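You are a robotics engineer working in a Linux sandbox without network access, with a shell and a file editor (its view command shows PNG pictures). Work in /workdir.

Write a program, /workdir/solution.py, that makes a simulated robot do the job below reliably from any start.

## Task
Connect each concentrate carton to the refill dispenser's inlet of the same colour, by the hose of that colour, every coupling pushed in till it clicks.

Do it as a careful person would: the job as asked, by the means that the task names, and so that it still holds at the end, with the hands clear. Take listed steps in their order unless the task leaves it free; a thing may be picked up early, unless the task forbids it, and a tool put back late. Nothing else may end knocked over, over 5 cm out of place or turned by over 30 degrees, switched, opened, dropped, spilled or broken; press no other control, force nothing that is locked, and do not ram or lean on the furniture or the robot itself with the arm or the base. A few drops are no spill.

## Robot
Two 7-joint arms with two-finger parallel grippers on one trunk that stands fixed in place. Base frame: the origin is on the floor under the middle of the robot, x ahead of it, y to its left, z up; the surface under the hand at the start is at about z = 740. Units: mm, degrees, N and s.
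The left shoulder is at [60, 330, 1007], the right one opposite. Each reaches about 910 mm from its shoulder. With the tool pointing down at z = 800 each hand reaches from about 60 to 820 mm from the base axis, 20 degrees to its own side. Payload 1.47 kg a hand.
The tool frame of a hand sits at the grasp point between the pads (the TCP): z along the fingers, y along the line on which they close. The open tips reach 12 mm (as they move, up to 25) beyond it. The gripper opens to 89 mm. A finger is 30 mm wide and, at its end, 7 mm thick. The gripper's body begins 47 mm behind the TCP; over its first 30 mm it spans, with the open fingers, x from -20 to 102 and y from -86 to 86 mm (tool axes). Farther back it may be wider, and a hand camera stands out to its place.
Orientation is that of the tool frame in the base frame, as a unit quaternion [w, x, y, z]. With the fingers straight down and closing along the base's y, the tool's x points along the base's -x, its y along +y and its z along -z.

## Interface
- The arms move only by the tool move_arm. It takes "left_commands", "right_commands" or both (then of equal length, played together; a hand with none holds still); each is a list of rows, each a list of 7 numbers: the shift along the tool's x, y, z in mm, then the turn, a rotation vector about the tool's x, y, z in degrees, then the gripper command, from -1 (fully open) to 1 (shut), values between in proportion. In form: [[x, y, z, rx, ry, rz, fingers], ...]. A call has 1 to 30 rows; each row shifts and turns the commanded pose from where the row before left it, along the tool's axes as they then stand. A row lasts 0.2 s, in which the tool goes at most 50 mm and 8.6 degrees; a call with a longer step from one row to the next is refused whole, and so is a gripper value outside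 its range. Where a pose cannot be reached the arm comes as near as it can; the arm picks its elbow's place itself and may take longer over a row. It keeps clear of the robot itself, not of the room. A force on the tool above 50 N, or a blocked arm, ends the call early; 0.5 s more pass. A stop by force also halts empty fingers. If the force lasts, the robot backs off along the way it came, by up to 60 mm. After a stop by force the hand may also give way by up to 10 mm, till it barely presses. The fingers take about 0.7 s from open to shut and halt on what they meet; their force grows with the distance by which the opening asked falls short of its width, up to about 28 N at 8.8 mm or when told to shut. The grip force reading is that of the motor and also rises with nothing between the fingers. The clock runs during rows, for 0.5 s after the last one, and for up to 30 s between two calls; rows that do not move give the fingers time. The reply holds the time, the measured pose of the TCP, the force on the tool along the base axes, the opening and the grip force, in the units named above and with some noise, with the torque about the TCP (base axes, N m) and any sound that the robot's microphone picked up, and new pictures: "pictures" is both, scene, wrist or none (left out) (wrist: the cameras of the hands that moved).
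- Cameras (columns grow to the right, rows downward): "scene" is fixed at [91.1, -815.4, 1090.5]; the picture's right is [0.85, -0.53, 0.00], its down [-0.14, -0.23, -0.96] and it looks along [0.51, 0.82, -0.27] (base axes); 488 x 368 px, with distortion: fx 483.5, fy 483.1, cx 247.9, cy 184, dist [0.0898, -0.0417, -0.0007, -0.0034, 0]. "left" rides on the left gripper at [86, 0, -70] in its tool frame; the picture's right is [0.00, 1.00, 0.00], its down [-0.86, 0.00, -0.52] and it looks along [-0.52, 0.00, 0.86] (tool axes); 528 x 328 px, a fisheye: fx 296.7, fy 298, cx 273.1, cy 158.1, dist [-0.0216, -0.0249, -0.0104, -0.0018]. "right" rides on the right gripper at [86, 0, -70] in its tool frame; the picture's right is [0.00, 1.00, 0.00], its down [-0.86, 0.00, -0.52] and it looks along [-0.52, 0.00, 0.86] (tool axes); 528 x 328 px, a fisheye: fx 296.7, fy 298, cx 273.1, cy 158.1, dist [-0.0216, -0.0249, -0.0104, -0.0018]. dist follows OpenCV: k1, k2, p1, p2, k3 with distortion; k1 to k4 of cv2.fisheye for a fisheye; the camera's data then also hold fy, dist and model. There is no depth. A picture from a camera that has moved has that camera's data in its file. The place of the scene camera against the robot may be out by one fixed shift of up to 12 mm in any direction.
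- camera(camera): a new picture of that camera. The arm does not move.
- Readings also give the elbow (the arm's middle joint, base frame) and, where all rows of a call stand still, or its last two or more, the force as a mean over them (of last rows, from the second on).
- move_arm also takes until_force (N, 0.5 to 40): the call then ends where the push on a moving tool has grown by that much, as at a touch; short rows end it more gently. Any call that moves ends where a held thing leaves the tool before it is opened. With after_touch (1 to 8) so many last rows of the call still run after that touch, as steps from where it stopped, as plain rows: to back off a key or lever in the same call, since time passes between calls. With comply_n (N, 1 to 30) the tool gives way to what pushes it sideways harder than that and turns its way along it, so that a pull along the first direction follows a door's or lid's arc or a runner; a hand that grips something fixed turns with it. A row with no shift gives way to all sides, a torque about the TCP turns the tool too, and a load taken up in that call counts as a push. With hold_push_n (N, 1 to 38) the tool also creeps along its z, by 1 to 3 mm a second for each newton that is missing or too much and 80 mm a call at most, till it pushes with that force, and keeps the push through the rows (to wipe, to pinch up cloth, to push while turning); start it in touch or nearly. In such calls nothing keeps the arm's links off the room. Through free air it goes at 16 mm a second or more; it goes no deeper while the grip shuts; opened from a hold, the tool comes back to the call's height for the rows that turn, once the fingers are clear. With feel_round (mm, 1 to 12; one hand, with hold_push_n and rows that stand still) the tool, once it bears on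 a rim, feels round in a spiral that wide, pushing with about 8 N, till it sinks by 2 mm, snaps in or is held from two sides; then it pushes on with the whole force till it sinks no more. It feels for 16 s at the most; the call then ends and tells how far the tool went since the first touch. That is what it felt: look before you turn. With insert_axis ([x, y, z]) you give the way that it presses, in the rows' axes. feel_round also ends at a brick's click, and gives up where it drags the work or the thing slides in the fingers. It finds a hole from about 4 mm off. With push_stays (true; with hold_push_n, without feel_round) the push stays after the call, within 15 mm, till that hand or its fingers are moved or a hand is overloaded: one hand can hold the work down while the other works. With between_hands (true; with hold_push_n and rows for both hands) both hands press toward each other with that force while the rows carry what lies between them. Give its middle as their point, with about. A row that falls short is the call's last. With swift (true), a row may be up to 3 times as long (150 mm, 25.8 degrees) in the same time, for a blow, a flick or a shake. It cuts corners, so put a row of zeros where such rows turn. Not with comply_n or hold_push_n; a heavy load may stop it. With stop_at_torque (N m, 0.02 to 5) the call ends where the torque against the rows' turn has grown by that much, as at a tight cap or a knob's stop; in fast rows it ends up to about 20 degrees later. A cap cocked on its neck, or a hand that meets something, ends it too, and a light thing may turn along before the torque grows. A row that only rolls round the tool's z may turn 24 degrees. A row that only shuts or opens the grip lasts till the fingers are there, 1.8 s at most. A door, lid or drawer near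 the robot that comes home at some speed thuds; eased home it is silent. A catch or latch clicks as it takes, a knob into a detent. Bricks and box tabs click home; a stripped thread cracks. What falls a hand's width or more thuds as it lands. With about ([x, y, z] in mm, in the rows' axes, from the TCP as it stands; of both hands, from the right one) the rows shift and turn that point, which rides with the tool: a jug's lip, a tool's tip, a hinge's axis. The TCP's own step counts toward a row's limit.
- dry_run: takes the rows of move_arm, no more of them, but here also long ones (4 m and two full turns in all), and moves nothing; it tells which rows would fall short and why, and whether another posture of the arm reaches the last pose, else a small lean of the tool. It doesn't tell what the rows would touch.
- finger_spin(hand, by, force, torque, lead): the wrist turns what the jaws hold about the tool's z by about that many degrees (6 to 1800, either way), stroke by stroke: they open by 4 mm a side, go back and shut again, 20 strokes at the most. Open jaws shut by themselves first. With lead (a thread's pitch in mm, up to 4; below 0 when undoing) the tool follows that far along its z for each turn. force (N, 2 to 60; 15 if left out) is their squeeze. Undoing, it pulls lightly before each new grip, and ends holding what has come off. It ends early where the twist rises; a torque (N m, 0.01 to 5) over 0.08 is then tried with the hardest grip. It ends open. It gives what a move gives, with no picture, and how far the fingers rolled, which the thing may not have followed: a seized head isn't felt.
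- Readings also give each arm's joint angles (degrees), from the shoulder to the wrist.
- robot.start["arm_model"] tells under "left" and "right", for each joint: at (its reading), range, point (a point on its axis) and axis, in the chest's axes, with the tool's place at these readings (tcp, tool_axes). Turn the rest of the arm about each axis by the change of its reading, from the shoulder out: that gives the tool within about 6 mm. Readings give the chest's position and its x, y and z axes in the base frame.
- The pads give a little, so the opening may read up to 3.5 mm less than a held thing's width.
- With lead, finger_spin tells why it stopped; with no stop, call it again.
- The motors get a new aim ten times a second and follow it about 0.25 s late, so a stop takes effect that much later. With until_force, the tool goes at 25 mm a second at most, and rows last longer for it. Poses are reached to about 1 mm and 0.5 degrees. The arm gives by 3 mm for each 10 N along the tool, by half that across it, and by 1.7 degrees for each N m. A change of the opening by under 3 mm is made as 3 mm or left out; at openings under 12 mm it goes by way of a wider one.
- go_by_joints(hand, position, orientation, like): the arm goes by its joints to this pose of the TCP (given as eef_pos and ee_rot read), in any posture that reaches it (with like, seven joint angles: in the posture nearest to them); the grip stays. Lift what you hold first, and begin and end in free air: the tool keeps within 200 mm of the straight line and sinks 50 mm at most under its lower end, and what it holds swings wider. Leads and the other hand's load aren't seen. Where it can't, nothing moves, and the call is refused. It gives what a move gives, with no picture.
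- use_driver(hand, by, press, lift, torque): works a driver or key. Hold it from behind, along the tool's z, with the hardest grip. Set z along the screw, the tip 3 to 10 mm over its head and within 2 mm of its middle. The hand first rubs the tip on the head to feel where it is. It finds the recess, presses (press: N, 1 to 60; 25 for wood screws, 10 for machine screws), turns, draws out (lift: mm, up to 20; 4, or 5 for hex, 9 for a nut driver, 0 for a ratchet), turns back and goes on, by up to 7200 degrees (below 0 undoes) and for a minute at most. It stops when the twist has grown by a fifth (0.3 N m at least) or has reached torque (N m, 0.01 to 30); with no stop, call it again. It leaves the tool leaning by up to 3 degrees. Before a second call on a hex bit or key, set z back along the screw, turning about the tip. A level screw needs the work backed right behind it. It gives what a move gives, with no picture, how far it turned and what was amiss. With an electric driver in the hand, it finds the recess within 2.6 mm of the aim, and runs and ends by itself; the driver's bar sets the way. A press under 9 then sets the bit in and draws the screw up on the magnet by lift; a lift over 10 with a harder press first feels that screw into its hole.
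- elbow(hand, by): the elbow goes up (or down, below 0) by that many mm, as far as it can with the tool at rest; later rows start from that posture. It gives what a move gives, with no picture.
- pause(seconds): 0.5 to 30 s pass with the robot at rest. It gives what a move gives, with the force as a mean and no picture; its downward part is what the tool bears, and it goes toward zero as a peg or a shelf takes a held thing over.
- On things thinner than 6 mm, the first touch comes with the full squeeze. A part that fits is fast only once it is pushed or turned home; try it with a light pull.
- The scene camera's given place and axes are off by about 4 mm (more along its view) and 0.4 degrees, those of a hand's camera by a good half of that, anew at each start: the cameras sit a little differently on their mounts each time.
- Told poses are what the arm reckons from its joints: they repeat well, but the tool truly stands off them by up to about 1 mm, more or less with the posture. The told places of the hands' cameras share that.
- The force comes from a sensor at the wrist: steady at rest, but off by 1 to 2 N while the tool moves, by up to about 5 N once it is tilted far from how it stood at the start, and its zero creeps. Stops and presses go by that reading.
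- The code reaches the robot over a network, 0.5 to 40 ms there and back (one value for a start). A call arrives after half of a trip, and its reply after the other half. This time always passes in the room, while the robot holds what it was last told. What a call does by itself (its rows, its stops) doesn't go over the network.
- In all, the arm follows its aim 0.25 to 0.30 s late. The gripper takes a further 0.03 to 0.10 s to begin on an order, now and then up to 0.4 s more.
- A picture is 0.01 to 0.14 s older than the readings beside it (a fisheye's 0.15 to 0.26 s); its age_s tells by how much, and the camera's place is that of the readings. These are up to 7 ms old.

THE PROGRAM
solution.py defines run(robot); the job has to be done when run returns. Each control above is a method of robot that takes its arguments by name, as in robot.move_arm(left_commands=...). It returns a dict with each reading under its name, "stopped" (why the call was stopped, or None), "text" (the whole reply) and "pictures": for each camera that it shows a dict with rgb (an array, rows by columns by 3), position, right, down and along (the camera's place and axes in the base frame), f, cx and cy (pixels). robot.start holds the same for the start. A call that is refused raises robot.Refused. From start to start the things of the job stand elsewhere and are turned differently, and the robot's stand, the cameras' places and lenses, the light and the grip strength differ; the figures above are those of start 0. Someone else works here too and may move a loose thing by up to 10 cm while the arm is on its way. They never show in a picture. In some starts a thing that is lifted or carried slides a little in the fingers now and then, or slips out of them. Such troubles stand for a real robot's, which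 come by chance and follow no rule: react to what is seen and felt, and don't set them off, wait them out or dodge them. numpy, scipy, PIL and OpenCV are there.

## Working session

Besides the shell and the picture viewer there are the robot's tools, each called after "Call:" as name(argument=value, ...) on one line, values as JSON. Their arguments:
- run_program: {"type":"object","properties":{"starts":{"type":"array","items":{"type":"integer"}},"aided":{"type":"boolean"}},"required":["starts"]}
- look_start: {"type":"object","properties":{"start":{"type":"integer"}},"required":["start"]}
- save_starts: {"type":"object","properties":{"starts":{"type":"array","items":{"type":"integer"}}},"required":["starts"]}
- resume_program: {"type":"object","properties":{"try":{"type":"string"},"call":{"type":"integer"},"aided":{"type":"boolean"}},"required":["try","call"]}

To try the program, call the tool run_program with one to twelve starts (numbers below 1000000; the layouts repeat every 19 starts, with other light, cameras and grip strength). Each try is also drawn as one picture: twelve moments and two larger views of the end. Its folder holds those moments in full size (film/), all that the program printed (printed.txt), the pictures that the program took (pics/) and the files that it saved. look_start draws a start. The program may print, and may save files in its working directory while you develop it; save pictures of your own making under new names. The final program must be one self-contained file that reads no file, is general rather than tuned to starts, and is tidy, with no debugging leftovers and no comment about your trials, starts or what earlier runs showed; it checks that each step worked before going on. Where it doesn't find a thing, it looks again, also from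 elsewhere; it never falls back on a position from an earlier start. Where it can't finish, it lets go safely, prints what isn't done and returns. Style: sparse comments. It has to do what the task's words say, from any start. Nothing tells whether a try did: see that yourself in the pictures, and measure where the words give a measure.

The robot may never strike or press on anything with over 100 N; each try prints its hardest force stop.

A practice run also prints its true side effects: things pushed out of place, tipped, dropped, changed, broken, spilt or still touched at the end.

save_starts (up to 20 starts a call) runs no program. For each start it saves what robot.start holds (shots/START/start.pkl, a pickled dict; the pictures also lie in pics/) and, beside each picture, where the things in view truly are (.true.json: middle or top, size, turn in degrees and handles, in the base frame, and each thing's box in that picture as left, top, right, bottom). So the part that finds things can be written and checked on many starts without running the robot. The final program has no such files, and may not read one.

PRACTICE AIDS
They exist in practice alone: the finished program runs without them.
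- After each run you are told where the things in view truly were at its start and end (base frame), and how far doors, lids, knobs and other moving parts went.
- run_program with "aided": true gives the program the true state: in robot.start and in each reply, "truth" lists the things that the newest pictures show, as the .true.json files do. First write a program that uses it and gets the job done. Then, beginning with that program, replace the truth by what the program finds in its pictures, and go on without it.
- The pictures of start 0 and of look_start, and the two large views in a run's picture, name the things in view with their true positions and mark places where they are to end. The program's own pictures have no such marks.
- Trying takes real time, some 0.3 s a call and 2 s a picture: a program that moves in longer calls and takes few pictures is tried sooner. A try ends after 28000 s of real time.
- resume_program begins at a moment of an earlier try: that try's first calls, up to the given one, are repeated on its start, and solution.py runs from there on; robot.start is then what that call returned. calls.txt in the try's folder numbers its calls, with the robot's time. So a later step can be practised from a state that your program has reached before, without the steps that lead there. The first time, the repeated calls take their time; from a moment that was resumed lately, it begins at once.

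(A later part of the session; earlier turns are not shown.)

```bash
cd /workdir && cat src/b_vision.py
```

```text
@dataclass(eq=False)
class Socket:
    colour: str
    centre: np.ndarray
    yaw: float = 0.0  # of the way in
    score: float = 0.0
    backed: bool = False
    shoves: int = 0
    filled: bool = False
    clicked: bool = False

    @property
    def inward(self):
        return heading(self.yaw)


@dataclass(eq=False)
class Coupling:
    colour: str
    centre: np.ndarray
    yaw: float
    pitch: float = 0.0
    roll: float = 0.0
    score: float = 0.0
    socket: Socket = None
    leg: np.ndarray = None

    @property
    def axes(self):
        return axes(self.yaw, self.pitch, self.roll)

    def at(self, along):
        return self.centre + along * self.axes[:, 0]


def ring(radius, count):
    angles = np.arange(count) * 2 * np.pi / count
    return radius * np.stack([np.zeros(count), np.cos(angles), np.sin(angles)], axis=1)


def socket_scores(views, centres, yaw=0.0):
    """For each colour, how much these places look like an upright disc with a dark hole."""
    total, seen = {name: 0.0 for name in COLOURS}, 0.0
    shape = np.vstack([ring(10.0, 8), ring(18.5, 8), np.zeros((1, 3))]) @ axes(yaw).T
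    for view in views:
        uv = view.project(centres[:, None] + shape)
        weight = sample(view.clear, uv).min(axis=1) * (view.origin[2] - centres[:, 2] < 1.5 * np.abs(
            (centres - view.origin) @ heading(yaw)))
        light, chroma = sample(view.light, uv), sample(view.chroma, uv)
        hole = np.clip((np.sort(light[:, :8], axis=1)[:, 2] - light[:, 16]) / 0.3, 0, 1)
        rim = np.linalg.norm(chroma[:, :8] - chroma[:, 8:16], axis=2) + np.abs(light[:, :8] - light[:, 8:16])
        rim = np.clip(rim / 0.35, 0, 1).mean(axis=1)
        for name in COLOURS:
            disc = sample(view.masks[name], uv[:, :8]).mean(axis=1)
            total[name] = total[name] + weight * disc * rim * (0.2 + 0.8 * hole)
        seen = seen + weight
    return {name: score / np.maximum(seen, 1.5) for name, score in total.items()}


def find_sockets(views, table, low, high, yaw=0.0):
    """The two likeliest sockets of each colour between two corners (x, y)."""
    grid = np.mgrid[low[0]:high[0]:3.0, low[1]:high[1]:3.0, 0:1].reshape(3, -1).T + UP * (table + SOCKET_HEIGHT)
    tinted = np.zeros(len(grid), bool)
    for view in views:
        tinted |= sample(cv2.dilate(view.coloured, np.ones((5, 5))), view.project(grid)) > 0.5
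    grid, sockets = grid[tinted], []
    if len(grid):
        for name, scores in socket_scores(views, grid, yaw).items():
            for _ in range(2):
                best = scores.argmax()
                sockets.append(Socket(name, grid[best], yaw, scores[best]))
                scores = np.where(np.abs(grid[:, 1] - grid[best, 1]) < 45, 0.0, scores)
    return [socket for socket in sockets if socket.score > 0.35]


def fit_socket(views, socket, table):
    """Refines a socket's place and turn from the edges of its disc and hole in near views."""
    offsets = np.mgrid[-14:14.1:2, -10:10.1:2, -6:6.1:2].reshape(3, -1).T
    scores = socket_scores(views, socket.centre + offsets, socket.yaw)[socket.colour]
    if scores.max() < 0.3:
        return None
    fit = np.r_[socket.centre + np.average(offsets, axis=0, weights=(scores / scores.max()) ** 12), socket.yaw, 0, 0]
    spokes = ring(1.0, 28)
    for reach in (3.5, 2.0, 1.2):
        marks, turned = [], spokes @ axes(fit[3]).T
        for view in views:
            logs = np.log(view.rgb + 8.0)
            paint = np.median(sample(logs, view.project(fit[:3] + 10.0 * turned)), axis=0)
            ground = np.median(sample(logs, view.project(fit[:3] + 19.0 * turned)), axis=0)
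            outward = logs @ ((ground - paint) / np.sum((ground - paint) ** 2)).astype("f4")
            for kind, (radius, image) in enumerate(((DISC_RADIUS, outward), (HOLE_RADIUS, view.light))):
                uv = view.project(fit[:3] + radius * turned)
                run = np.roll(uv, 1, axis=0) - np.roll(uv, -1, axis=0)
                normals = unit(run[:, ::-1] * [1, -1])
                normals *= np.sign(np.sum(normals * (uv - uv.mean(axis=0))))
                shift, slope = find_edges(image, uv, normals, max(2.0, reach * view.scale(fit[:3])))
                weight = np.clip(slope / 0.12, 0, 1) * sample(view.clear, uv)
                marks.append((view, kind, radius, uv + shift[:, None] * normals, normals, weight))

        def errors(x):
            turned = spokes @ axes(x[3]).T
            misses = [(((view.project(x[:3] + radius * turned) - found) * normals).sum(axis=1) + x[4 + kind]) * weight
                      for view, kind, radius, found, normals, weight in marks]
            return np.concatenate([*misses, x[4:] * 0.5, [0.02 * (x[3] - socket.yaw), 0.5 * (x[2] - table - SOCKET_HEIGHT)]])

        fit = least_squares(errors, fit, loss="cauchy", f_scale=0.5).x
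    score = socket_scores(views, fit[None, :3], fit[3])[socket.colour][0]
    return Socket(socket.colour, fit[:3], fit[3], score) if score > 0.55 else None


def outline(eye):
    """Points on a coupling's coloured silhouette and their outward normals, in its own frame, seen from eye."""
    half = np.array([BODY_HALF, BODY_SIDE / 2, BODY_SIDE / 2])
    core = half - BODY_ROUNDING
    points, runs, outs = [], [], []
    for k, i, j in ((0, 1, 2), (1, 2, 0), (2, 0, 1)):
        for a, b in ((1, 1), (1, -1), (-1, 1), (-1, -1)):
            if (a * eye[i] > core[i]) != (b * eye[j] > core[j]):
                for place in np.linspace(-0.9, 0.9, 7 if k == 0 else 5):
                    point = np.zeros(3)
                    point[[k, i, j]] = place, a, b
                    points.append(point * core)
                    runs.append(np.eye(3)[k])
                    outs.append(point * (1 - np.eye(3)[k]))
    points, runs, outs = np.array(points), np.array(runs), np.array(outs)
    normals = unit(np.cross(runs, points - eye))
    normals *= np.sign((normals * outs).sum(axis=1))[:, None]
    points = points + BODY_ROUNDING * normals

    stations = np.array([-15.0, -17.5, -20.0, -25.0, -29.0, -33.0])
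    radii = np.array([5.3, 5.0, 4.7, HOSE_RADIUS, HOSE_RADIUS, HOSE_RADIUS])
    beads, sizes = np.outer(stations, [1, 0, 0]), radii + 1.2
    if eye[0] > 0:
        beads, sizes = np.vstack([beads, np.outer([15, 19, 23, 26], [1, 0, 0])]), np.r_[sizes, [5.5] * 4]
    gaps = np.linalg.norm(np.cross(unit(points - eye)[:, None], beads - eye), axis=2)
    bare = (gaps > sizes).all(axis=1)

    side = unit(np.cross([1.0, 0.0, 0.0], eye))
    sides = np.repeat([side, -side], len(stations), axis=0)
    tail = np.tile(beads[:len(stations)], (2, 1)) + sides * np.tile(radii, 2)[:, None]
    bounds = (np.array([-half - 1, half + 1])[:, None] - eye) / (tail - eye + 1e-9)
    free = bounds.min(axis=0).max(axis=1) > bounds.max(axis=0).min(axis=1)
    return np.vstack([points[bare], tail[free]]), np.vstack([normals[bare], sides[free]])


CORE_POINTS = np.array([[x, y, 0.0] for x in (-9, -3, 3, 9) for y in (-5, 0, 5)])
TAIL_POINTS = np.outer([-17.0, -21.0, -26.0, -31.0, -36.0], [1, 0, 0])


def coupling_scores(views, coupling, offsets, margin=2.0):
    """How well a coupling, moved by each offset, matches its colour's masks; up to 1."""
    turn, total, seen = coupling.axes, 0.0, 0.0
    for view in views:
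        rim, normals = outline((view.origin - coupling.centre) @ turn)
        apart = max(margin, 2.0 / view.scale(coupling.centre)) * normals
        local = np.vstack([rim - apart, rim + apart, CORE_POINTS, TAIL_POINTS, [[NOSE_TIP, 0, 0]]])
        uv = view.project(coupling.centre + local @ turn.T)
        weight = (sample(view.clear, uv) > 0.99).mean() ** 6
        shifts = view.project(coupling.centre + offsets) - view.project(coupling.centre)
        own = sample(view.masks[coupling.colour], uv + shifts[:, None])
        other = sample(view.coloured, uv + shifts[:, None]) - own
        count = len(rim)
        inside, outside = own[:, :count] + 0.5 * other[:, :count], own[:, count:2 * count]
        filled = (own + 0.6 * other)[:, 2 * count:]
        core, tail, nose = filled[:, :len(CORE_POINTS)], filled[:, len(CORE_POINTS):-1], own[:, -1]
        solid = core.mean(axis=1) * np.clip(2.5 * own[:, 2 * count:2 * count + len(CORE_POINTS)].mean(axis=1), 0, 1)
        match = (inside - outside).mean(axis=1) * solid * (0.6 + 0.4 * tail.mean(axis=1)) * (1 - 0.15 * nose)
        total, seen = total + weight * match, seen + weight
    return total / max(seen, 0.9)


def fit_coupling(views, coupling, table, reaches=(3.5, 2.0, 1.5)):
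    """Refines a coupling's pose from the edges of its colour in the views."""
    fit = np.r_[coupling.centre, coupling.yaw, coupling.pitch, coupling.roll, 0.0]
    for reach in reaches:
        turn, marks = axes(*fit[3:6]), []
        for view in views:
            rim, normals = outline((view.origin - fit[:3]) @ turn)
            uv = view.project(fit[:3] + rim @ turn.T)
            normals = unit(view.project(fit[:3] + (rim + 0.1 * normals) @ turn.T) - uv)
            tint = np.minimum(view.tints[coupling.colour], 1.0)
            shift, slope = find_edges(-tint, uv, normals, max(2.0, reach * view.scale(fit[:3])))
            found = uv + shift[:, None] * normals
            beyond = sample(view.coloured, found + 3 * normals)
            weight = np.clip(slope / 0.12 - 0.2, 0, 1) * sample(view.clear, found + 2 * normals) * (1 - 0.6 * beyond)
            marks.append((view, rim, found, normals, weight))

        def errors(x):
            turn = axes(*x[3:6])
            misses = [(((view.project(x[:3] + rim @ turn.T) - found) * normals).sum(axis=1) + x[6]) * weight
                      for view, rim, found, normals, weight in marks]
            rise = x[2] - table - BODY_SIDE / 2
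            return np.concatenate([*misses, [0.04 * rise, 0.5 * min(rise + 2, 0), 0.06 * x[4], 0.06 * x[5], x[6]]])

        fit = least_squares(errors, fit, loss="cauchy", f_scale=0.8, x_scale=[1, 1, 1, 3, 3, 3, 0.3], max_nfev=15).x
    result = Coupling(coupling.colour, fit[:3], wrap(fit[3]), fit[4], fit[5])
    result.score = coupling_scores(views, result, np.zeros((1, 3)))[0]
    return result


def match_coupling(views, colour, place, table, yaws=range(0, 360, 15), span=9.0):
    """The coupling of this colour that fits best near a place."""
    offsets = np.mgrid[-span:span + 0.1:span / 4, -span:span + 0.1:span / 4, -3:7:3.0].reshape(3, -1).T
    trials = []
    for yaw in yaws:
        scores = coupling_scores(views, Coupling(colour, place, yaw), offsets, 3.0)
        trials.append(Coupling(colour, place + offsets[scores.argmax()], yaw, score=scores.max()))
    first = max(trials, key=lambda trial: trial.score)
    if first.score < 0.2:
        return first
    rivals = [t for t in trials if abs(wrap(t.yaw - first.yaw)) > 40 and t.score > 0.75 * first.score]
    starts = [first] + sorted(rivals, key=lambda trial: -trial.score)[:2]
    return max((fit_coupling(views, start, table) for start in starts), key=lambda fit: fit.score)


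def thick_places(views, colour, table, low, high):
    """Places between two corners where all views show something of this colour that is thicker than a hose."""
    pitch = 3.0
    plane = np.moveaxis(np.mgrid[low[0]:high[0]:pitch, low[1]:high[1]:pitch, 0:1][..., 0], 0, -1)
    best, height = np.zeros(plane.shape[:2], "f4"), np.zeros(plane.shape[:2])
    for rise in (9.0, 17.0, 27.0, 38.0):
        total, seen = 0.0, 0.0
        for view in views:
            uv = view.project(plane + UP * (table + rise))
            weight = sample(view.clear, uv)
            total, seen = total + weight * sample(view.masks[colour], uv), seen + weight
        filled = cv2.GaussianBlur(((total / np.maximum(seen, 1)) ** 2).astype("f4"), (0, 0), 5.5 / pitch)
        filled *= 1 - 0.003 * rise
        best, height = np.maximum(best, filled), np.where(filled > best, rise, height)
    peaks = np.argwhere((best > 0.3) & (best == cv2.dilate(best, np.ones((5, 5)))))
    peaks = sorted(peaks, key=lambda peak: -best[tuple(peak)])
    return [plane[tuple(peak)] + UP * (table + height[tuple(peak)]) for peak in peaks]


def nearest_views(views, place, count=4):
    shown = [view for view in views if sample(view.clear, view.project(place + ring(20.0, 4))).min() > 0.99]
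    return sorted(shown, key=lambda view: np.linalg.norm(view.origin - place))[:count]


def find_couplings(views, colour, table, low, high, is_free=lambda place: True):
    """Couplings of one colour between two corners (x, y), the clearest first."""
    found = []
    for place in list(filter(is_free, thick_places(views, colour, table, low, high)))[:6]:
        near = nearest_views(views, place)
        if near:
            found.append(match_coupling(near, colour, place, table))
    kept = []
    for coupling in sorted(found, key=lambda c: -c.score):
        if coupling.score > 0.3 and is_free(coupling.centre):
            if all(np.linalg.norm(coupling.centre - other.centre) > 15 for other in kept):
                kept.append(coupling)
    return kept


def hose_evidence(views, colour, points):
    """Along a hose's middle every view shows its colour, or that of a hose lying on it."""
    own, other, seen = 0.0, 0.0, 0.0
    for view in views:
        uv = view.project(points)
        weight = sample(view.clear, uv) * (300.0 / np.linalg.norm(points - view.origin, axis=-1)) ** 3
        mask = sample(view.masks[colour], uv)
        own, other, seen = own + weight * mask, other + weight * (sample(view.coloured, uv) - mask), seen + weight
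    return own / np.maximum(seen, 0.2), other / np.maximum(seen, 0.2)


def trace_hose(views, coupling, table, length):
    """The middle line of a hose from a coupling's nose on, as far as it is seen."""
    step, beam = 10.0, 40
    turns, rises = np.mgrid[-32:33:8.0, -6:6.1:2.0].reshape(2, -1)
    paths = np.array([[coupling.at(along) for along in (20.0, 10.0, 0.0, -10.0, -20.0)]])
    yaws, scores, best = np.array([coupling.yaw + 180.0]), np.zeros(1), (0.0, paths[0])
    views = sorted(views, key=lambda view: np.linalg.norm(view.origin - coupling.at(-150.0)))[:5]
    for _ in range(int(length / step) - 1):
        ahead = np.radians(yaws[:, None] + turns)
        moves = np.stack([step * np.cos(ahead), step * np.sin(ahead), rises + 0 * ahead], axis=-1)
        tips = paths[:, -1, None] + moves
        tips[..., 2] = np.maximum(tips[..., 2], table + HOSE_RADIUS)
        own, other = hose_evidence(views, coupling.colour, tips)
        gains = own + 0.45 * other - 0.3 - 0.2 * (turns / 32) ** 2 - 0.01 * np.abs(rises) - 0.001 * (tips[..., 2] - table)
        totals = (scores[:, None] + gains).ravel()
        order = np.argsort(-totals)[:20 * beam]
        cells = np.round(tips.reshape(-1, 3)[order] / [2.0, 2.0, 3.0])
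        kept = order[np.sort(np.unique(cells, axis=0, return_index=True)[1])[:beam]]
        paths = np.concatenate([paths[kept // len(turns)], tips.reshape(-1, 1, 3)[kept]], axis=1)
        yaws, scores = np.degrees(ahead).ravel()[kept], totals[kept]
        if scores[0] > best[0]:
            best = scores[0], paths[0]
    return best[1]


def find_ends(views, colour, table, area, known, is_free):
    """Adds the free ends of a hose to the known ones; a faint or missing end is sought by following the hose."""
    found = find_couplings(views, colour, table, *area, is_free) if len(known) < 2 else []
    ends = (known + found)[:2]
    if len(known) < 2 and ends and (len(ends) < 2 or ends[1].score < 0.6):
        line = trace_hose(views, ends[0], table, HOSE_LENGTH)
        if len(line) * 10.0 > HOSE_LENGTH - 40:
            run = line[-2] - line[-6]
            yaws = np.degrees(np.arctan2(run[1], run[0])) + np.arange(-45, 46, 15)
            for place in line[-1:-6:-2]:
                near = nearest_views(views, place)
                if near:
                    found.append(match_coupling(near, colour, place + UP * 3, table, yaws))
        rivals = [end for end in found if np.linalg.norm(end.centre - ends[0].centre) > 15 and is_free(end.centre)]
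        merits = [end.score + 0.2 * (np.linalg.norm(end.centre - line[-2]) < 35) for end in rivals]
        ends[1:] = [rivals[np.argmax(merits)]] if rivals and max(merits) > 0.4 else []
    for end in ends:
        end.leg = trace_hose(views, end, table, HOSE_LENGTH / 2)
    return ends


def resample(line, count):
    lengths = np.r_[0.0, np.cumsum(np.linalg.norm(np.diff(line, axis=0), axis=1))]
    return np.stack([np.interp(np.linspace(0, lengths[-1], count), lengths, column) for column in line.T], axis=1)


def lies_over(views, *ends):
    """Where the legs of two ends meet: whether the first is on top anywhere, and whether the second is."""
    lines = [resample(end.leg, 5 * len(end.leg)) for end in ends]
    gaps = np.linalg.norm(lines[0][:, None, :2] - lines[1][:, :2], axis=2)
    meetings, count = ndimage.label(gaps < 7.0, np.ones((3, 3)))
    verdicts = [False, False]
    for label in range(1, count + 1):
        if gaps[meetings == label].min() < 4.0:
            parts = [line[np.unique(rows)] for line, rows in zip(lines, np.nonzero(meetings == label))]
            hidden = [np.sort(hose_evidence(views, end.colour, part)[1])[-3:].mean() for end, part in zip(ends, parts)]
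            lead = hidden[1] - hidden[0] + (parts[0][:, 2].mean() - parts[1][:, 2].mean()) / 15.0
            verdicts[int(lead < 0)] = True
    return verdicts


def slip_in_hand(view, coupling):
    """How far a held coupling sits above its expected pose and how far its nose is raised, from its cross edges."""
    across, arc = np.array([-6.5, -5.0, -3.5, 3.5, 5.0, 6.5]), np.radians([-50, -30, -10, 10, 30, 50])
    edges = np.array([[[12.4, y, 8.4] for y in across], [[-12.4, y, 8.4] for y in across],
                      [[-12.4, y, -8.4] for y in 7.0 * np.tanh(across / 3)],
                      [[-13.0, 5.5 * np.sin(angle), 5.5 * np.cos(angle)] for angle in arc]])
    trials = np.mgrid[-9:9.1:0.25, -24:24.1:1.0].reshape(2, -1).T
    turns = Rotation.from_euler("y", -trials[:, 1:], degrees=True).as_matrix()
    local = np.einsum("nij,ekj->neki", turns, edges) + trials[:, 0, None, None, None] * UP
    slope = np.gradient(cv2.GaussianBlur(np.log(view.rgb + 8), (0, 0), 1.0), axis=0)
    found = sample(slope, view.project(coupling.centre + local @ coupling.axes.T)).mean(axis=2)
    scores = np.sqrt(np.minimum(np.linalg.norm(found, axis=-1), 0.4)).sum(axis=1)
    return trials[np.argmax(scores - (trials[:, 0] / 12) ** 2 - (trials[:, 1] / 30) ** 2)]
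```

```bash
cd /workdir && cat src/c_plan.py; cat ex/harness.py; cat br.py; cat t26.py; cat ed.py; ls
```

```text
PARK_DEPTH, LEG_POINTS, WIDEST_SPAN = 95.0, 16, 305.0


@dataclass
class Layout:
    """The hoses seen from above. A place is depth + 1j * y, with the depth measured back from the sockets.

    Ends 2k and 2k + 1 belong to hose k, and so do sockets 2k and 2k + 1.
    """
    places: np.ndarray
    legs: np.ndarray  # from each end's nose to the middle of its hose
    over: np.ndarray  # over[a, b]: leg a lies on leg b
    plugged: np.ndarray
    movable: np.ndarray
    sockets: np.ndarray  # y; a plugged end has its own socket's
    park_ys: np.ndarray
    grips: np.ndarray  # bit sets of the arms and postures that serve each end,
    socket_grips: np.ndarray  # each socket,
    park_grips: np.ndarray  # and each parking place
    tolls: np.ndarray  # extra costs for an end's first move to each socket, then to each parking place
    hindrances: np.ndarray  # extra costs for taking an end before all others


def hanging_legs(ends, twins):
    """The U that a hose forms behind its two ends."""
    half_span = np.abs((ends - twins).imag) / 2
    apex = (ends + twins) / 2 + np.sqrt(np.maximum((HOSE_LENGTH / 2.18) ** 2 - half_span ** 2, 900.0))
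    share = np.linspace(0, 1, LEG_POINTS)[:, None] ** 1.2 * np.pi / 2
    noses = np.array([ends, twins])[:, None] - 20.0
    return noses + (apex - noses).real * np.sin(share) + 1j * (apex - noses).imag * (1 - np.cos(share))


def passing(legs, start, goal):
    """For a straight way: which legs it crosses, each drawn on to the sockets, and their gaps to its two ends."""
    length = np.abs(goal - start)[:, None] + 1e-3
    lines = np.concatenate([1j * legs[:1].imag, legs])
    local = (lines - start[:, None].astype("c8")) * ((goal - start + 1e-3).conj()[:, None] / length).astype("c8")
    along, aside = local.real.copy(), local.imag.copy()
    swaps = (aside[:-1] > 0) != (aside[1:] > 0)
    where = (along[1:] * aside[:-1] - along[:-1] * aside[1:]) / (aside[:-1] - aside[1:] + np.float32(1e-6))
    crossed = np.logical_xor.reduce(swaps & (where > 0) & (where < length))
    aside *= aside
    return crossed, *(np.sqrt((aside + (along - np.float32(end)) ** 2)[1:].min(axis=0)) for end in (0.0, length))


def schedule(layout, plans):
    """The moves of many plans in their order: the end, its parking place or -1, its socket, and whether it counts.

    For each end a plan holds when it is parked (never, if after it is plugged), when it is plugged, where it is
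    parked, and for every other end whether it changes sockets with its twin.
    """
    rows, count = np.arange(len(plans))[:, None], len(layout.places)
    wanted = (plans[..., :2] <= plans[..., 1:2]) & layout.movable[:, None]
    order = np.argsort(np.where(wanted, plans[..., :2], 9.0).reshape(len(plans), -1), axis=1, kind="stable")
    ends = order // 2
    spots = np.clip(plans[rows, ends, 2] * len(layout.park_ys), 0, len(layout.park_ys) - 1).astype(int)
    swaps = (plans[:, ::2, 3] > 0.5) & ~layout.plugged.reshape(-1, 2).any(axis=1)
    sockets = (np.arange(count) ^ swaps.repeat(2, axis=1))[rows, ends]
    return ends, np.where(order % 2, -1, spots), sockets, wanted.reshape(len(plans), -1)[rows, order]


def plan_costs(layout, plans):
    """Plays many plans on a simple model: a carried end passes over what it crosses and drags its hose behind."""
    moves = schedule(layout, plans)
    rows = np.arange(len(moves[0]))
    places, over, plugged, grips = (
        np.repeat(part[None], len(rows), axis=0) for part in (layout.places, layout.over, layout.plugged, layout.grips))
    legs = np.repeat(layout.legs.T[:, None].astype("c8"), len(rows), axis=1)
    guessed, moved, costs = np.zeros_like(plugged), np.zeros_like(plugged), np.zeros(len(rows))
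    hoses = np.arange(len(layout.places)) // 2
    for turn, (end, park, socket, counts) in enumerate(zip(*(part.T for part in moves))):
        if not counts.any():
            break
        twin, parking = end ^ 1, park >= 0
        start, other = places[rows, end], places[rows, twin]
        goal = np.where(parking, PARK_DEPTH + 1j * layout.park_ys[park], 12.0 + 1j * layout.sockets[socket])
        goal_grips = np.where(parking, layout.park_grips[park], layout.socket_grips[socket])
        foreign, others = hoses != (end // 2)[:, None], np.arange(len(hoses)) != end[:, None]
        loose, apart = ~plugged[rows, twin], (goal - other).imag
        sprung = 72.0 + 1j * (other.imag + np.sign(apart) * np.clip(0.8 * np.abs(apart) + 25.0, 70.0, 235.0))
        goal = np.where(parking & ~loose, sprung, goal)
        regrip = grips[rows, end] & layout.socket_grips[socket] == 0
        cost = parking * (0.9 + 5.0 * ((np.abs(goal - start) < 40.0) & ~regrip))
        cost += 15.0 * (grips[rows, end] & goal_grips == 0) + (parking & ~loose) * (np.abs(apart) - 260.0).clip(0) / 10.0
        cost += layout.tolls[end, np.where(parking, len(hoses) + park, socket)] * ~moved[rows, end]
        cost += layout.hindrances[end] * (turn == 0)

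        doubt = 1.0 * (guessed | guessed[rows, end][:, None])
        crossed, gaps, goal_gaps = passing(legs, start, goal + 35.0 * ~parking)
        crossed &= others
        nearness = np.clip((32.0 + 20.0 * doubt - gaps) / (16.0 + 14.0 * doubt), 0, 1) * others
        cost += (nearness * np.where(plugged | over[rows, :, end], 3.5, 1.2)).sum(axis=1)
        cost += parking * (np.clip((45.0 - goal_gaps) / 20.0, 0, 1) * others).sum(axis=1)

        on_end, on_twin = over[rows, :, end] & foreign, over[rows, :, twin] & foreign
        above = np.maximum(1.0 * on_end, 0.7 * on_twin).reshape(len(rows), -1, 2).max(axis=2).repeat(2, axis=1)
        anchored = plugged.reshape(len(rows), -1, 2).any(axis=2).repeat(2, axis=1)
        travel = np.abs(goal - start)
        links = crossed & ~over[rows, end]
        cost += (links * above * (2.5 + 1.0 * anchored)).sum(axis=1) + 4.0 * links[rows, twin]
        cost += (0.15 + (above * ~anchored).max(axis=1) + 0.3 * above.max(axis=1)) * travel / 200.0
        over[rows, end] ^= crossed

        span = (other - goal).imag
        excess = np.abs(span) - np.clip(np.abs(span), 75.0, WIDEST_SPAN)
        pushed = other.real - 0.55 * (start - goal).real * np.clip((280.0 - np.abs(span)) / 100.0, 0, 1)
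        cost += np.where(loose, np.abs(excess) / 40.0 + np.clip((48.0 - pushed) / 18.0, 0, 1.5), excess.clip(0) / 10.0)
        other = np.where(loose, np.maximum(pushed, 28.0) + 1j * (other.imag - np.sign(span) * excess), other)
        places[rows, end], places[rows, twin] = goal, other
        legs[:, rows, end], legs[:, rows, twin] = hanging_legs(goal, other)
        plugged[rows, end], grips[rows, end] = ~parking, goal_grips
        guessed[rows, end] = guessed[rows, twin] = moved[rows, end] = True
        costs += counts * cost
    return costs


def vary(plans, movable, random):
    """Copies of the plans, each changed at one to three ends."""
    plans, rows = plans.copy(), np.arange(len(plans))
    for chance in (1.0, 0.5, 0.2):
        end = random.choice(movable, len(rows))
        park, plug, spot, swap = old = plans[rows, end].T
        a, b, c = random.random((3, len(rows)))
        never = np.full(len(rows), 2.0)
        options = np.array([
            old, (park, a, spot, swap), (park, a, spot, swap), (never, a, spot, swap), (never, plug, spot, swap),
            (np.minimum(park, 2.0 * (park > plug) + a * plug), plug, spot + 0.15 * (b - 0.5), swap),
            (park, plug, spot + 0.15 * (b - 0.5), swap), (a * plug, plug, b, swap), (a * c, c, b, swap),
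            (plug, plug + a * (1 - plug), b, swap), (park, plug, spot, 1 - swap)])
        kind = random.integers(1, len(options), len(rows)) * (random.random(len(rows)) < chance)
        plans[rows, end] = options[kind, :, rows]
    return plans


def best_plan(layout, earlier=None, crowd=256):
    """Anneals a crowd of plans, of which one is the earlier best; returns the best."""
    random, movable = np.random.default_rng(0), np.flatnonzero(layout.movable)
    plans = random.random((crowd, len(layout.places), 4)) * [1, 1, 1, 0] + [2, 0, 0, 0]
    if earlier is not None:
        plans[0] = earlier
    costs = plan_costs(layout, plans)
    best = costs.min(), plans[costs.argmin()].copy()
    for heat in np.geomspace(0.7, 0.12, 10 + 5 * len(movable) ** 2):
        trials = vary(plans, movable, random)
        trial_costs = plan_costs(layout, trials)
        taken = trial_costs < costs - heat * np.log(random.random(crowd))
        plans[taken], costs[taken] = trials[taken], trial_costs[taken]
        ranking = np.argsort(costs)
        parents = random.choice(ranking[:crowd // 3], 5)
        plans[ranking[-5:]], costs[ranking[-5:]] = plans[parents], costs[parents]
        if costs[ranking[0]] < best[0]:
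            best = costs[ranking[0]], plans[ranking[0]].copy()
    return best[1]


# ---- development harness ----
import pickle, time, traceback
LOG, NOTES, SCENES = [], [], []
class Spy:
    def __init__(s, robot):
        s._r = robot; s.start = robot.start; s.Refused = robot.Refused; LOG.append(('start', {}, robot.start))
    def __getattr__(s, name):
        f = getattr(s._r, name)
        def g(**kw):
            r = f(**kw); q = dict(r)
            if q.get('pictures'):
                q['pictures'] = {h: dict(p, rgb=cv2.imencode('.jpg', np.asarray(p['rgb']), [1, 97, cv2.IMWRITE_JPEG_SAMPLING_FACTOR, cv2.IMWRITE_JPEG_SAMPLING_FACTOR_444])[1]) for h, p in q['pictures'].items()}
            LOG.append((name, kw, q)); return r
        return g
_run = run
def run(robot):
    t = time.process_time()
    try:
        _run(Spy(robot))
    except Exception:
        print(traceback.format_exc()[-900:])
    finally:
        pickle.dump(LOG, open('log.pkl', 'wb')); pickle.dump(SCENES, open('scenes.pkl', 'wb'))
        open('notes.txt', 'w').write('\n'.join(NOTES) + '\ncpu %.0f calls %d\n' % (time.process_time() - t, len(LOG)))
def note(*a):
    with np.printoptions(precision=1, suppress=True, linewidth=300):
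        NOTES.append(' '.join(str(x) for x in a).replace('np.float64', '').replace('array', ''))
def keep(scene):
    X, Y = np.meshgrid(np.arange(scene.face + 15, scene.face - 330, -1.6), np.mean(scene.row_span) + np.arange(430, -390, -1.6), indexing='ij')
    P = np.stack([X, Y, X * 0 + 748], -1); best = np.full(X.shape, 1e9); im = np.zeros(X.shape + (3,))
    for v in scene.views:
        uv = v.project(P); d = np.linalg.norm(P - v.origin - [90, 0, 0], axis=-1) + 1e6 * (sample(v.clear, uv) < .99)
        m = d < best; im[m] = sample(v.rgb, uv)[m]; best = np.minimum(best, d)
    SCENES.append(dict(call=len(LOG), im=(255 * (im / 255) ** .75).astype(np.uint8), corner=(X[0, 0], Y[0, 0]), sockets=[dict(vars(s), centre=s.centre.copy()) for s in scene.sockets],
                       ends=[dict(vars(e), socket=scene.sockets.index(e.socket) if e.socket else None) for e in scene.ends]))
def describe(layout, plan):
    N = [c[:2] + str(k) for c in COLOURS for k in (1, 2)]
    ends, spots, seats, counts = (p[0] for p in schedule(layout, plan[None]))
    return '%.1f ' % plan_costs(layout, plan[None])[0] + ' '.join('%s%s%d' % (N[e], '~' if p >= 0 else '>', layout.park_ys[p] if p >= 0 else layout.sockets[s]) for e, p, s, c in zip(ends, spots, seats, counts) if c) \
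        + ' | ' + ' '.join(N[a] + '/' + N[b] for a, b in np.argwhere(layout.over) if layout.movable[b] or layout.movable[b ^ 1]) + ' | ' + ' '.join('%s:%.1f' % (n, h) for n, h in zip(N, layout.hindrances) if h > .3)
"""brief notes: br.py run [first_survey last_survey] [-v]"""
import sys, re
v = '-v' in sys.argv; args = [a for a in sys.argv[1:] if a != '-v']
lo, hi = (int(args[1]), int(args[2])) if len(args) > 1 else (0, 99)
n = -1; out = []
for l in open(f'runs/{args[0]}/notes.txt'):
    l = l.rstrip()
    if l.startswith('survey'): n += 1
    if not lo <= max(n, 0) <= hi: continue
    l = re.sub(r'\s+', ' ', l).replace('[ ', '[')
    if l.startswith('survey'): out.append('\n#%d ' % n + (re.sub(r'/1\.0|/30', '', l[7:]) if v else l.split()[1]))
    elif l.startswith('plan'): out.append('\n   ' + l[5:]) if v else None
    elif l.startswith('--'): out.append(('\n   ' if v else ' ') + re.sub(r'\.\d*', '', l[3:]))
    elif l.startswith(' socket'):
        m = re.findall(r'-?\d+\.\d*', l)
        if 'None' in l or abs(float(m[0]) - float(m[3])) > 5 or abs(float(m[1]) - float(m[4])) > 5 or abs(float(m[6])) > 2.5: out.append(' {' + l[1:] + '}')
    elif l.startswith(' coupling'):
        m = [float(x) for x in re.findall(r'-?\d+\.\d*', l)]
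        if m[-1] < 0.7 or abs(m[4]) > 8 or abs(m[5]) > 10 or m[2] > 753: out.append(' {' + l[1:] + '}')
    elif l.startswith(' entry'): out.append(' e' + l[7:]) if not l.startswith(' entry 0.0') else None
    elif l.startswith(' carried'):
        m = [float(x) for x in re.findall(r'-?\d+\.\d*', l)]
        if sum(x * x for x in m) > 2: out.append(' F' + l[9:])
    elif l.startswith(' in hand'):
        m = [float(x) for x in re.findall(r'-?\d+\.\d*', l)]
        if abs(m[-2]) > 1.5 or abs(m[-1]) > 7: out.append(' {' + l[1:] + '}')
    elif l.startswith(' heard'): out.append(' ' + ' '.join(l.split()[k] for k in (1, 3, 5, 7)))
    elif l.startswith('sockets'): pass
    elif l.startswith(' seat doubtful'): out.append(' ?' + l.split()[2][:2])
    elif l.startswith(' stop'):
        m = re.findall(r'-?\d+\.\d*', l); k = 'touch' if 'changed by' in l else 'reach' if 'out of reach' in l else 'LIMIT' if 'limit' in l else 'left' if 'left the' in l else 'felt' if 'sank' in l else l[-40:]
        out.append(' <%s@%s z%d F%d,%d,%d>' % (k, l.split()[1], float(m[2]), *map(float, m[3:6])) if k != 'felt' else '')
    else: out.append(' <' + re.sub(r'\.\d*', '', l.strip().replace('stopped in row', 'r').replace('the force on the tool changed by as mu', 'touch'))[:120] + '>')
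print(''.join(out))
import pickle,numpy as np,sys
from scipy.spatial.transform import Rotation as R
import solution as S
np.set_printoptions(precision=1,suppress=True,linewidth=200)
L=pickle.load(open(f'runs/{sys.argv[1]}/log.pkl','rb'))
sn=[i for i,(n,kw,r) in enumerate(L) if 'snap' in str(r.get('heard'))]
for k in map(int,sys.argv[2].split(',')):
    i=sn[k];h='left' if 'left_commands' in L[i][1] else 'right'
    j=i
    while abs(L[j][2][h+'_ft_force'][0])>2.5: j-=1
    f0=np.array(L[j-1][2][h+'_ft_force']) if L[j-1][0]!='camera' else 0;t0=np.array(L[j][2][h+'_wrist_torque']);p0=np.array(L[i+3][2][h+'_eef_pos'])
    print('--',k,h,p0)
    for m in list(range(j,i,max(1,(i-j)//7)))+[i-1,i,i+3]:
        r=L[m][2];T=R.from_quat(np.roll(r[h+'_ee_rot'],-1)).as_matrix()@S.tool_axes(0,12).T;f=np.array(r[h+'_ft_force'])-f0
        t=np.array(r[h+'_wrist_torque'])-t0-np.cross([.03,0,-.0206],f)
        print(m,np.array(r[h+'_eef_pos'])-p0,'F',f,'Tnose',(t*100).round(),'rot',R.from_matrix(T).as_rotvec(True))
A, B, C, D, E, F = ('/workdir/src/%s.py' % n for n in ('a_core', 'b_vision', 'c_plan', 'd_motion', 'e_scene', 'f_job'))
def sub(path, old, new):
    s = open(path).read(); assert s.count(old) == 1, (path, s.count(old), old); open(path, 'w').write(s.replace(old, new))
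br.py
build.sh
cache
cam.py
dev.py
e2.py
e3.py
e4.py
ed.py
ex
k2.py
kin.py
lg.py
m1.py
m2.py
m3.py
m4.py
m5.py
mont.py
pics
runs
shots
show.py
solution.py
src
start0
sv.py
t1.py
t10.py
t11.py
t12.py
t13.py
t14.py
t15.py
t16.py
t17.py
t18.py
t19.py
t2.py
t20.py
t21.py
t22.py
t23.py
t24.py
t25.py
t26.py
t27.py
t3.py
t4.py
t5.py
t6.py
t7.py
t8.py
t9.py
top.py
tr.py
v
```

```bash
cd /workdir && ls runs | tail -30; grep -h -A2 "in hand" runs/01[68]*/notes.txt | python3 -c "
import sys,re,numpy as np
L=[l.rstrip() for l in sys.stdin]
out=[]
for i,l in enumerate(L):
    if 'in hand' in l:
        m=[float(x) for x in re.findall(r'-?\d+\.\d*',l)]
        r,p=m[-2:]
        out.append((round(r+27*np.sin(np.radians(p-3)),1),r,p,re.sub(r'\s+',' ',L[i+1])[:48]))
out.sort()
print(len(out))
for o in out[:16]+out[-12:]: print(o)
print(np.percentile([o[0] for o in out],[10,25,50,75,90]))
"
```

```text
010_start7
011_start0
012_start0
012_start7
013_start7
014_start26
014_start7
015_start1
015_start2
015_start3
015_start4
015_start5
015_start7
016_start10
016_start12
016_start14
016_start16
016_start18
016_start25
016_start28
016_start30
016_start32
016_start34
016_start36
016_start8
017_start36
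018_start11
018_start27
018_start6
018_start9
90
(np.float64(-10.2), -8.75, 0.0, " stop 604 ('left', ([510.8, 164.5, 809.7]), ([-1")
(np.float64(-4.7), 0.0, -7.0, ' no click: push 13 touch -0.2 depth -0.1 [-15.5 ')
(np.float64(-4.3), -5.75, 6.0, " stop 231 ('right', ([ 611.8, -296.1, 806.5]), (")
(np.float64(-4.0), -0.75, -4.0, ' no click: push 12 touch 0.6 depth 0.5 [-15.9 4.')
(np.float64(-3.4), -1.5, -1.0, ' no click: push 19 depth -0.0 touch -0.432557571')
(np.float64(-3.2), -2.25, 1.0, " stop 566 ('left', ([511. , 44.2, 802.4]), ([ 0.")
(np.float64(-2.8), 0.0, -3.0, ' heard snap push 20 touch 4.1 depth 13.6 [-20.4 ')
(np.float64(-2.7), -1.25, 0.0, ' heard snap push 28 touch 4.4 depth 15.0 [-27.5 ')
(np.float64(-2.7), -1.25, 0.0, ' no click: push 11 touch 0.8 depth 2.0 [-15.5 1.')
(np.float64(-2.1), 0.25, -2.0, ' heard snap push 19 touch 4.5 depth 13.6 [-19.4 ')
(np.float64(-1.9), -1.0, 1.0, ' heard snap push 27 touch 1.1 depth 15.2 [-27. -')
(np.float64(-1.9), 0.0, -1.0, ' heard snap push 32 touch 4.7 depth 15.1 [-31.5 ')
(np.float64(-1.9), 0.5, -2.0, ' heard snap push 34 touch 4.6 depth 17.5 [-34.4 ')
(np.float64(-1.7), -1.25, 2.0, ' heard snap push 21 touch 5.4 depth 13.6 [-21.7 ')
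(np.float64(-1.7), -1.25, 2.0, ' heard snap push 28 touch 5.1 depth 15.9 [-21.2 ')
(np.float64(-1.7), -1.25, 2.0, ' heard snap push 29 touch 4.1 depth 15.7 [-28.8 ')
(np.float64(0.8), 0.75, 3.0, ' heard snap push 21 touch 3.7 depth 14.3 [-20.8 ')
(np.float64(0.8), 0.75, 3.0, ' heard snap push 25 touch 3.2 depth 14.8 [-24.9 ')
(np.float64(0.8), 0.75, 3.0, ' heard snap push 26 touch 2.8 depth 13.8 [-25.5 ')
(np.float64(0.8), 0.75, 3.0, ' heard snap push 31 touch 3.7 depth 14.7 [-31. -')
(np.float64(0.9), -0.5, 6.0, ' heard snap push 26 touch 3.4 depth 14.7 [-25.6 ')
(np.float64(1.0), 1.0, 3.0, ' heard snap push 24 touch 3.4 depth 14.2 [-19.1 ')
(np.float64(1.0), 1.5, 2.0, ' heard snap push 35 touch 1.4 depth 12.2 [-28.3 ')
(np.float64(1.2), 0.75, 4.0, ' heard snap push 29 touch 4.1 depth 14.7 [-29.1 ')
(np.float64(1.6), -0.75, 8.0, ' heard snap push 30 touch 5.5 depth 16.7 [-29.8 ')
(np.float64(1.7), 0.25, 6.0, ' heard snap push 37 touch 3.7 depth 15.5 [-30.2 ')
(np.float64(1.9), 0.5, 6.0, ' heard snap push 23 touch 2.9 depth 14.3 [-22.7 ')
(np.float64(2.2), 1.25, 5.0, ' heard snap push 23 touch 4.0 depth 14.7 [-22.9 ')
[-2.16  -1.475 -0.5    0.2    0.8  ]
```

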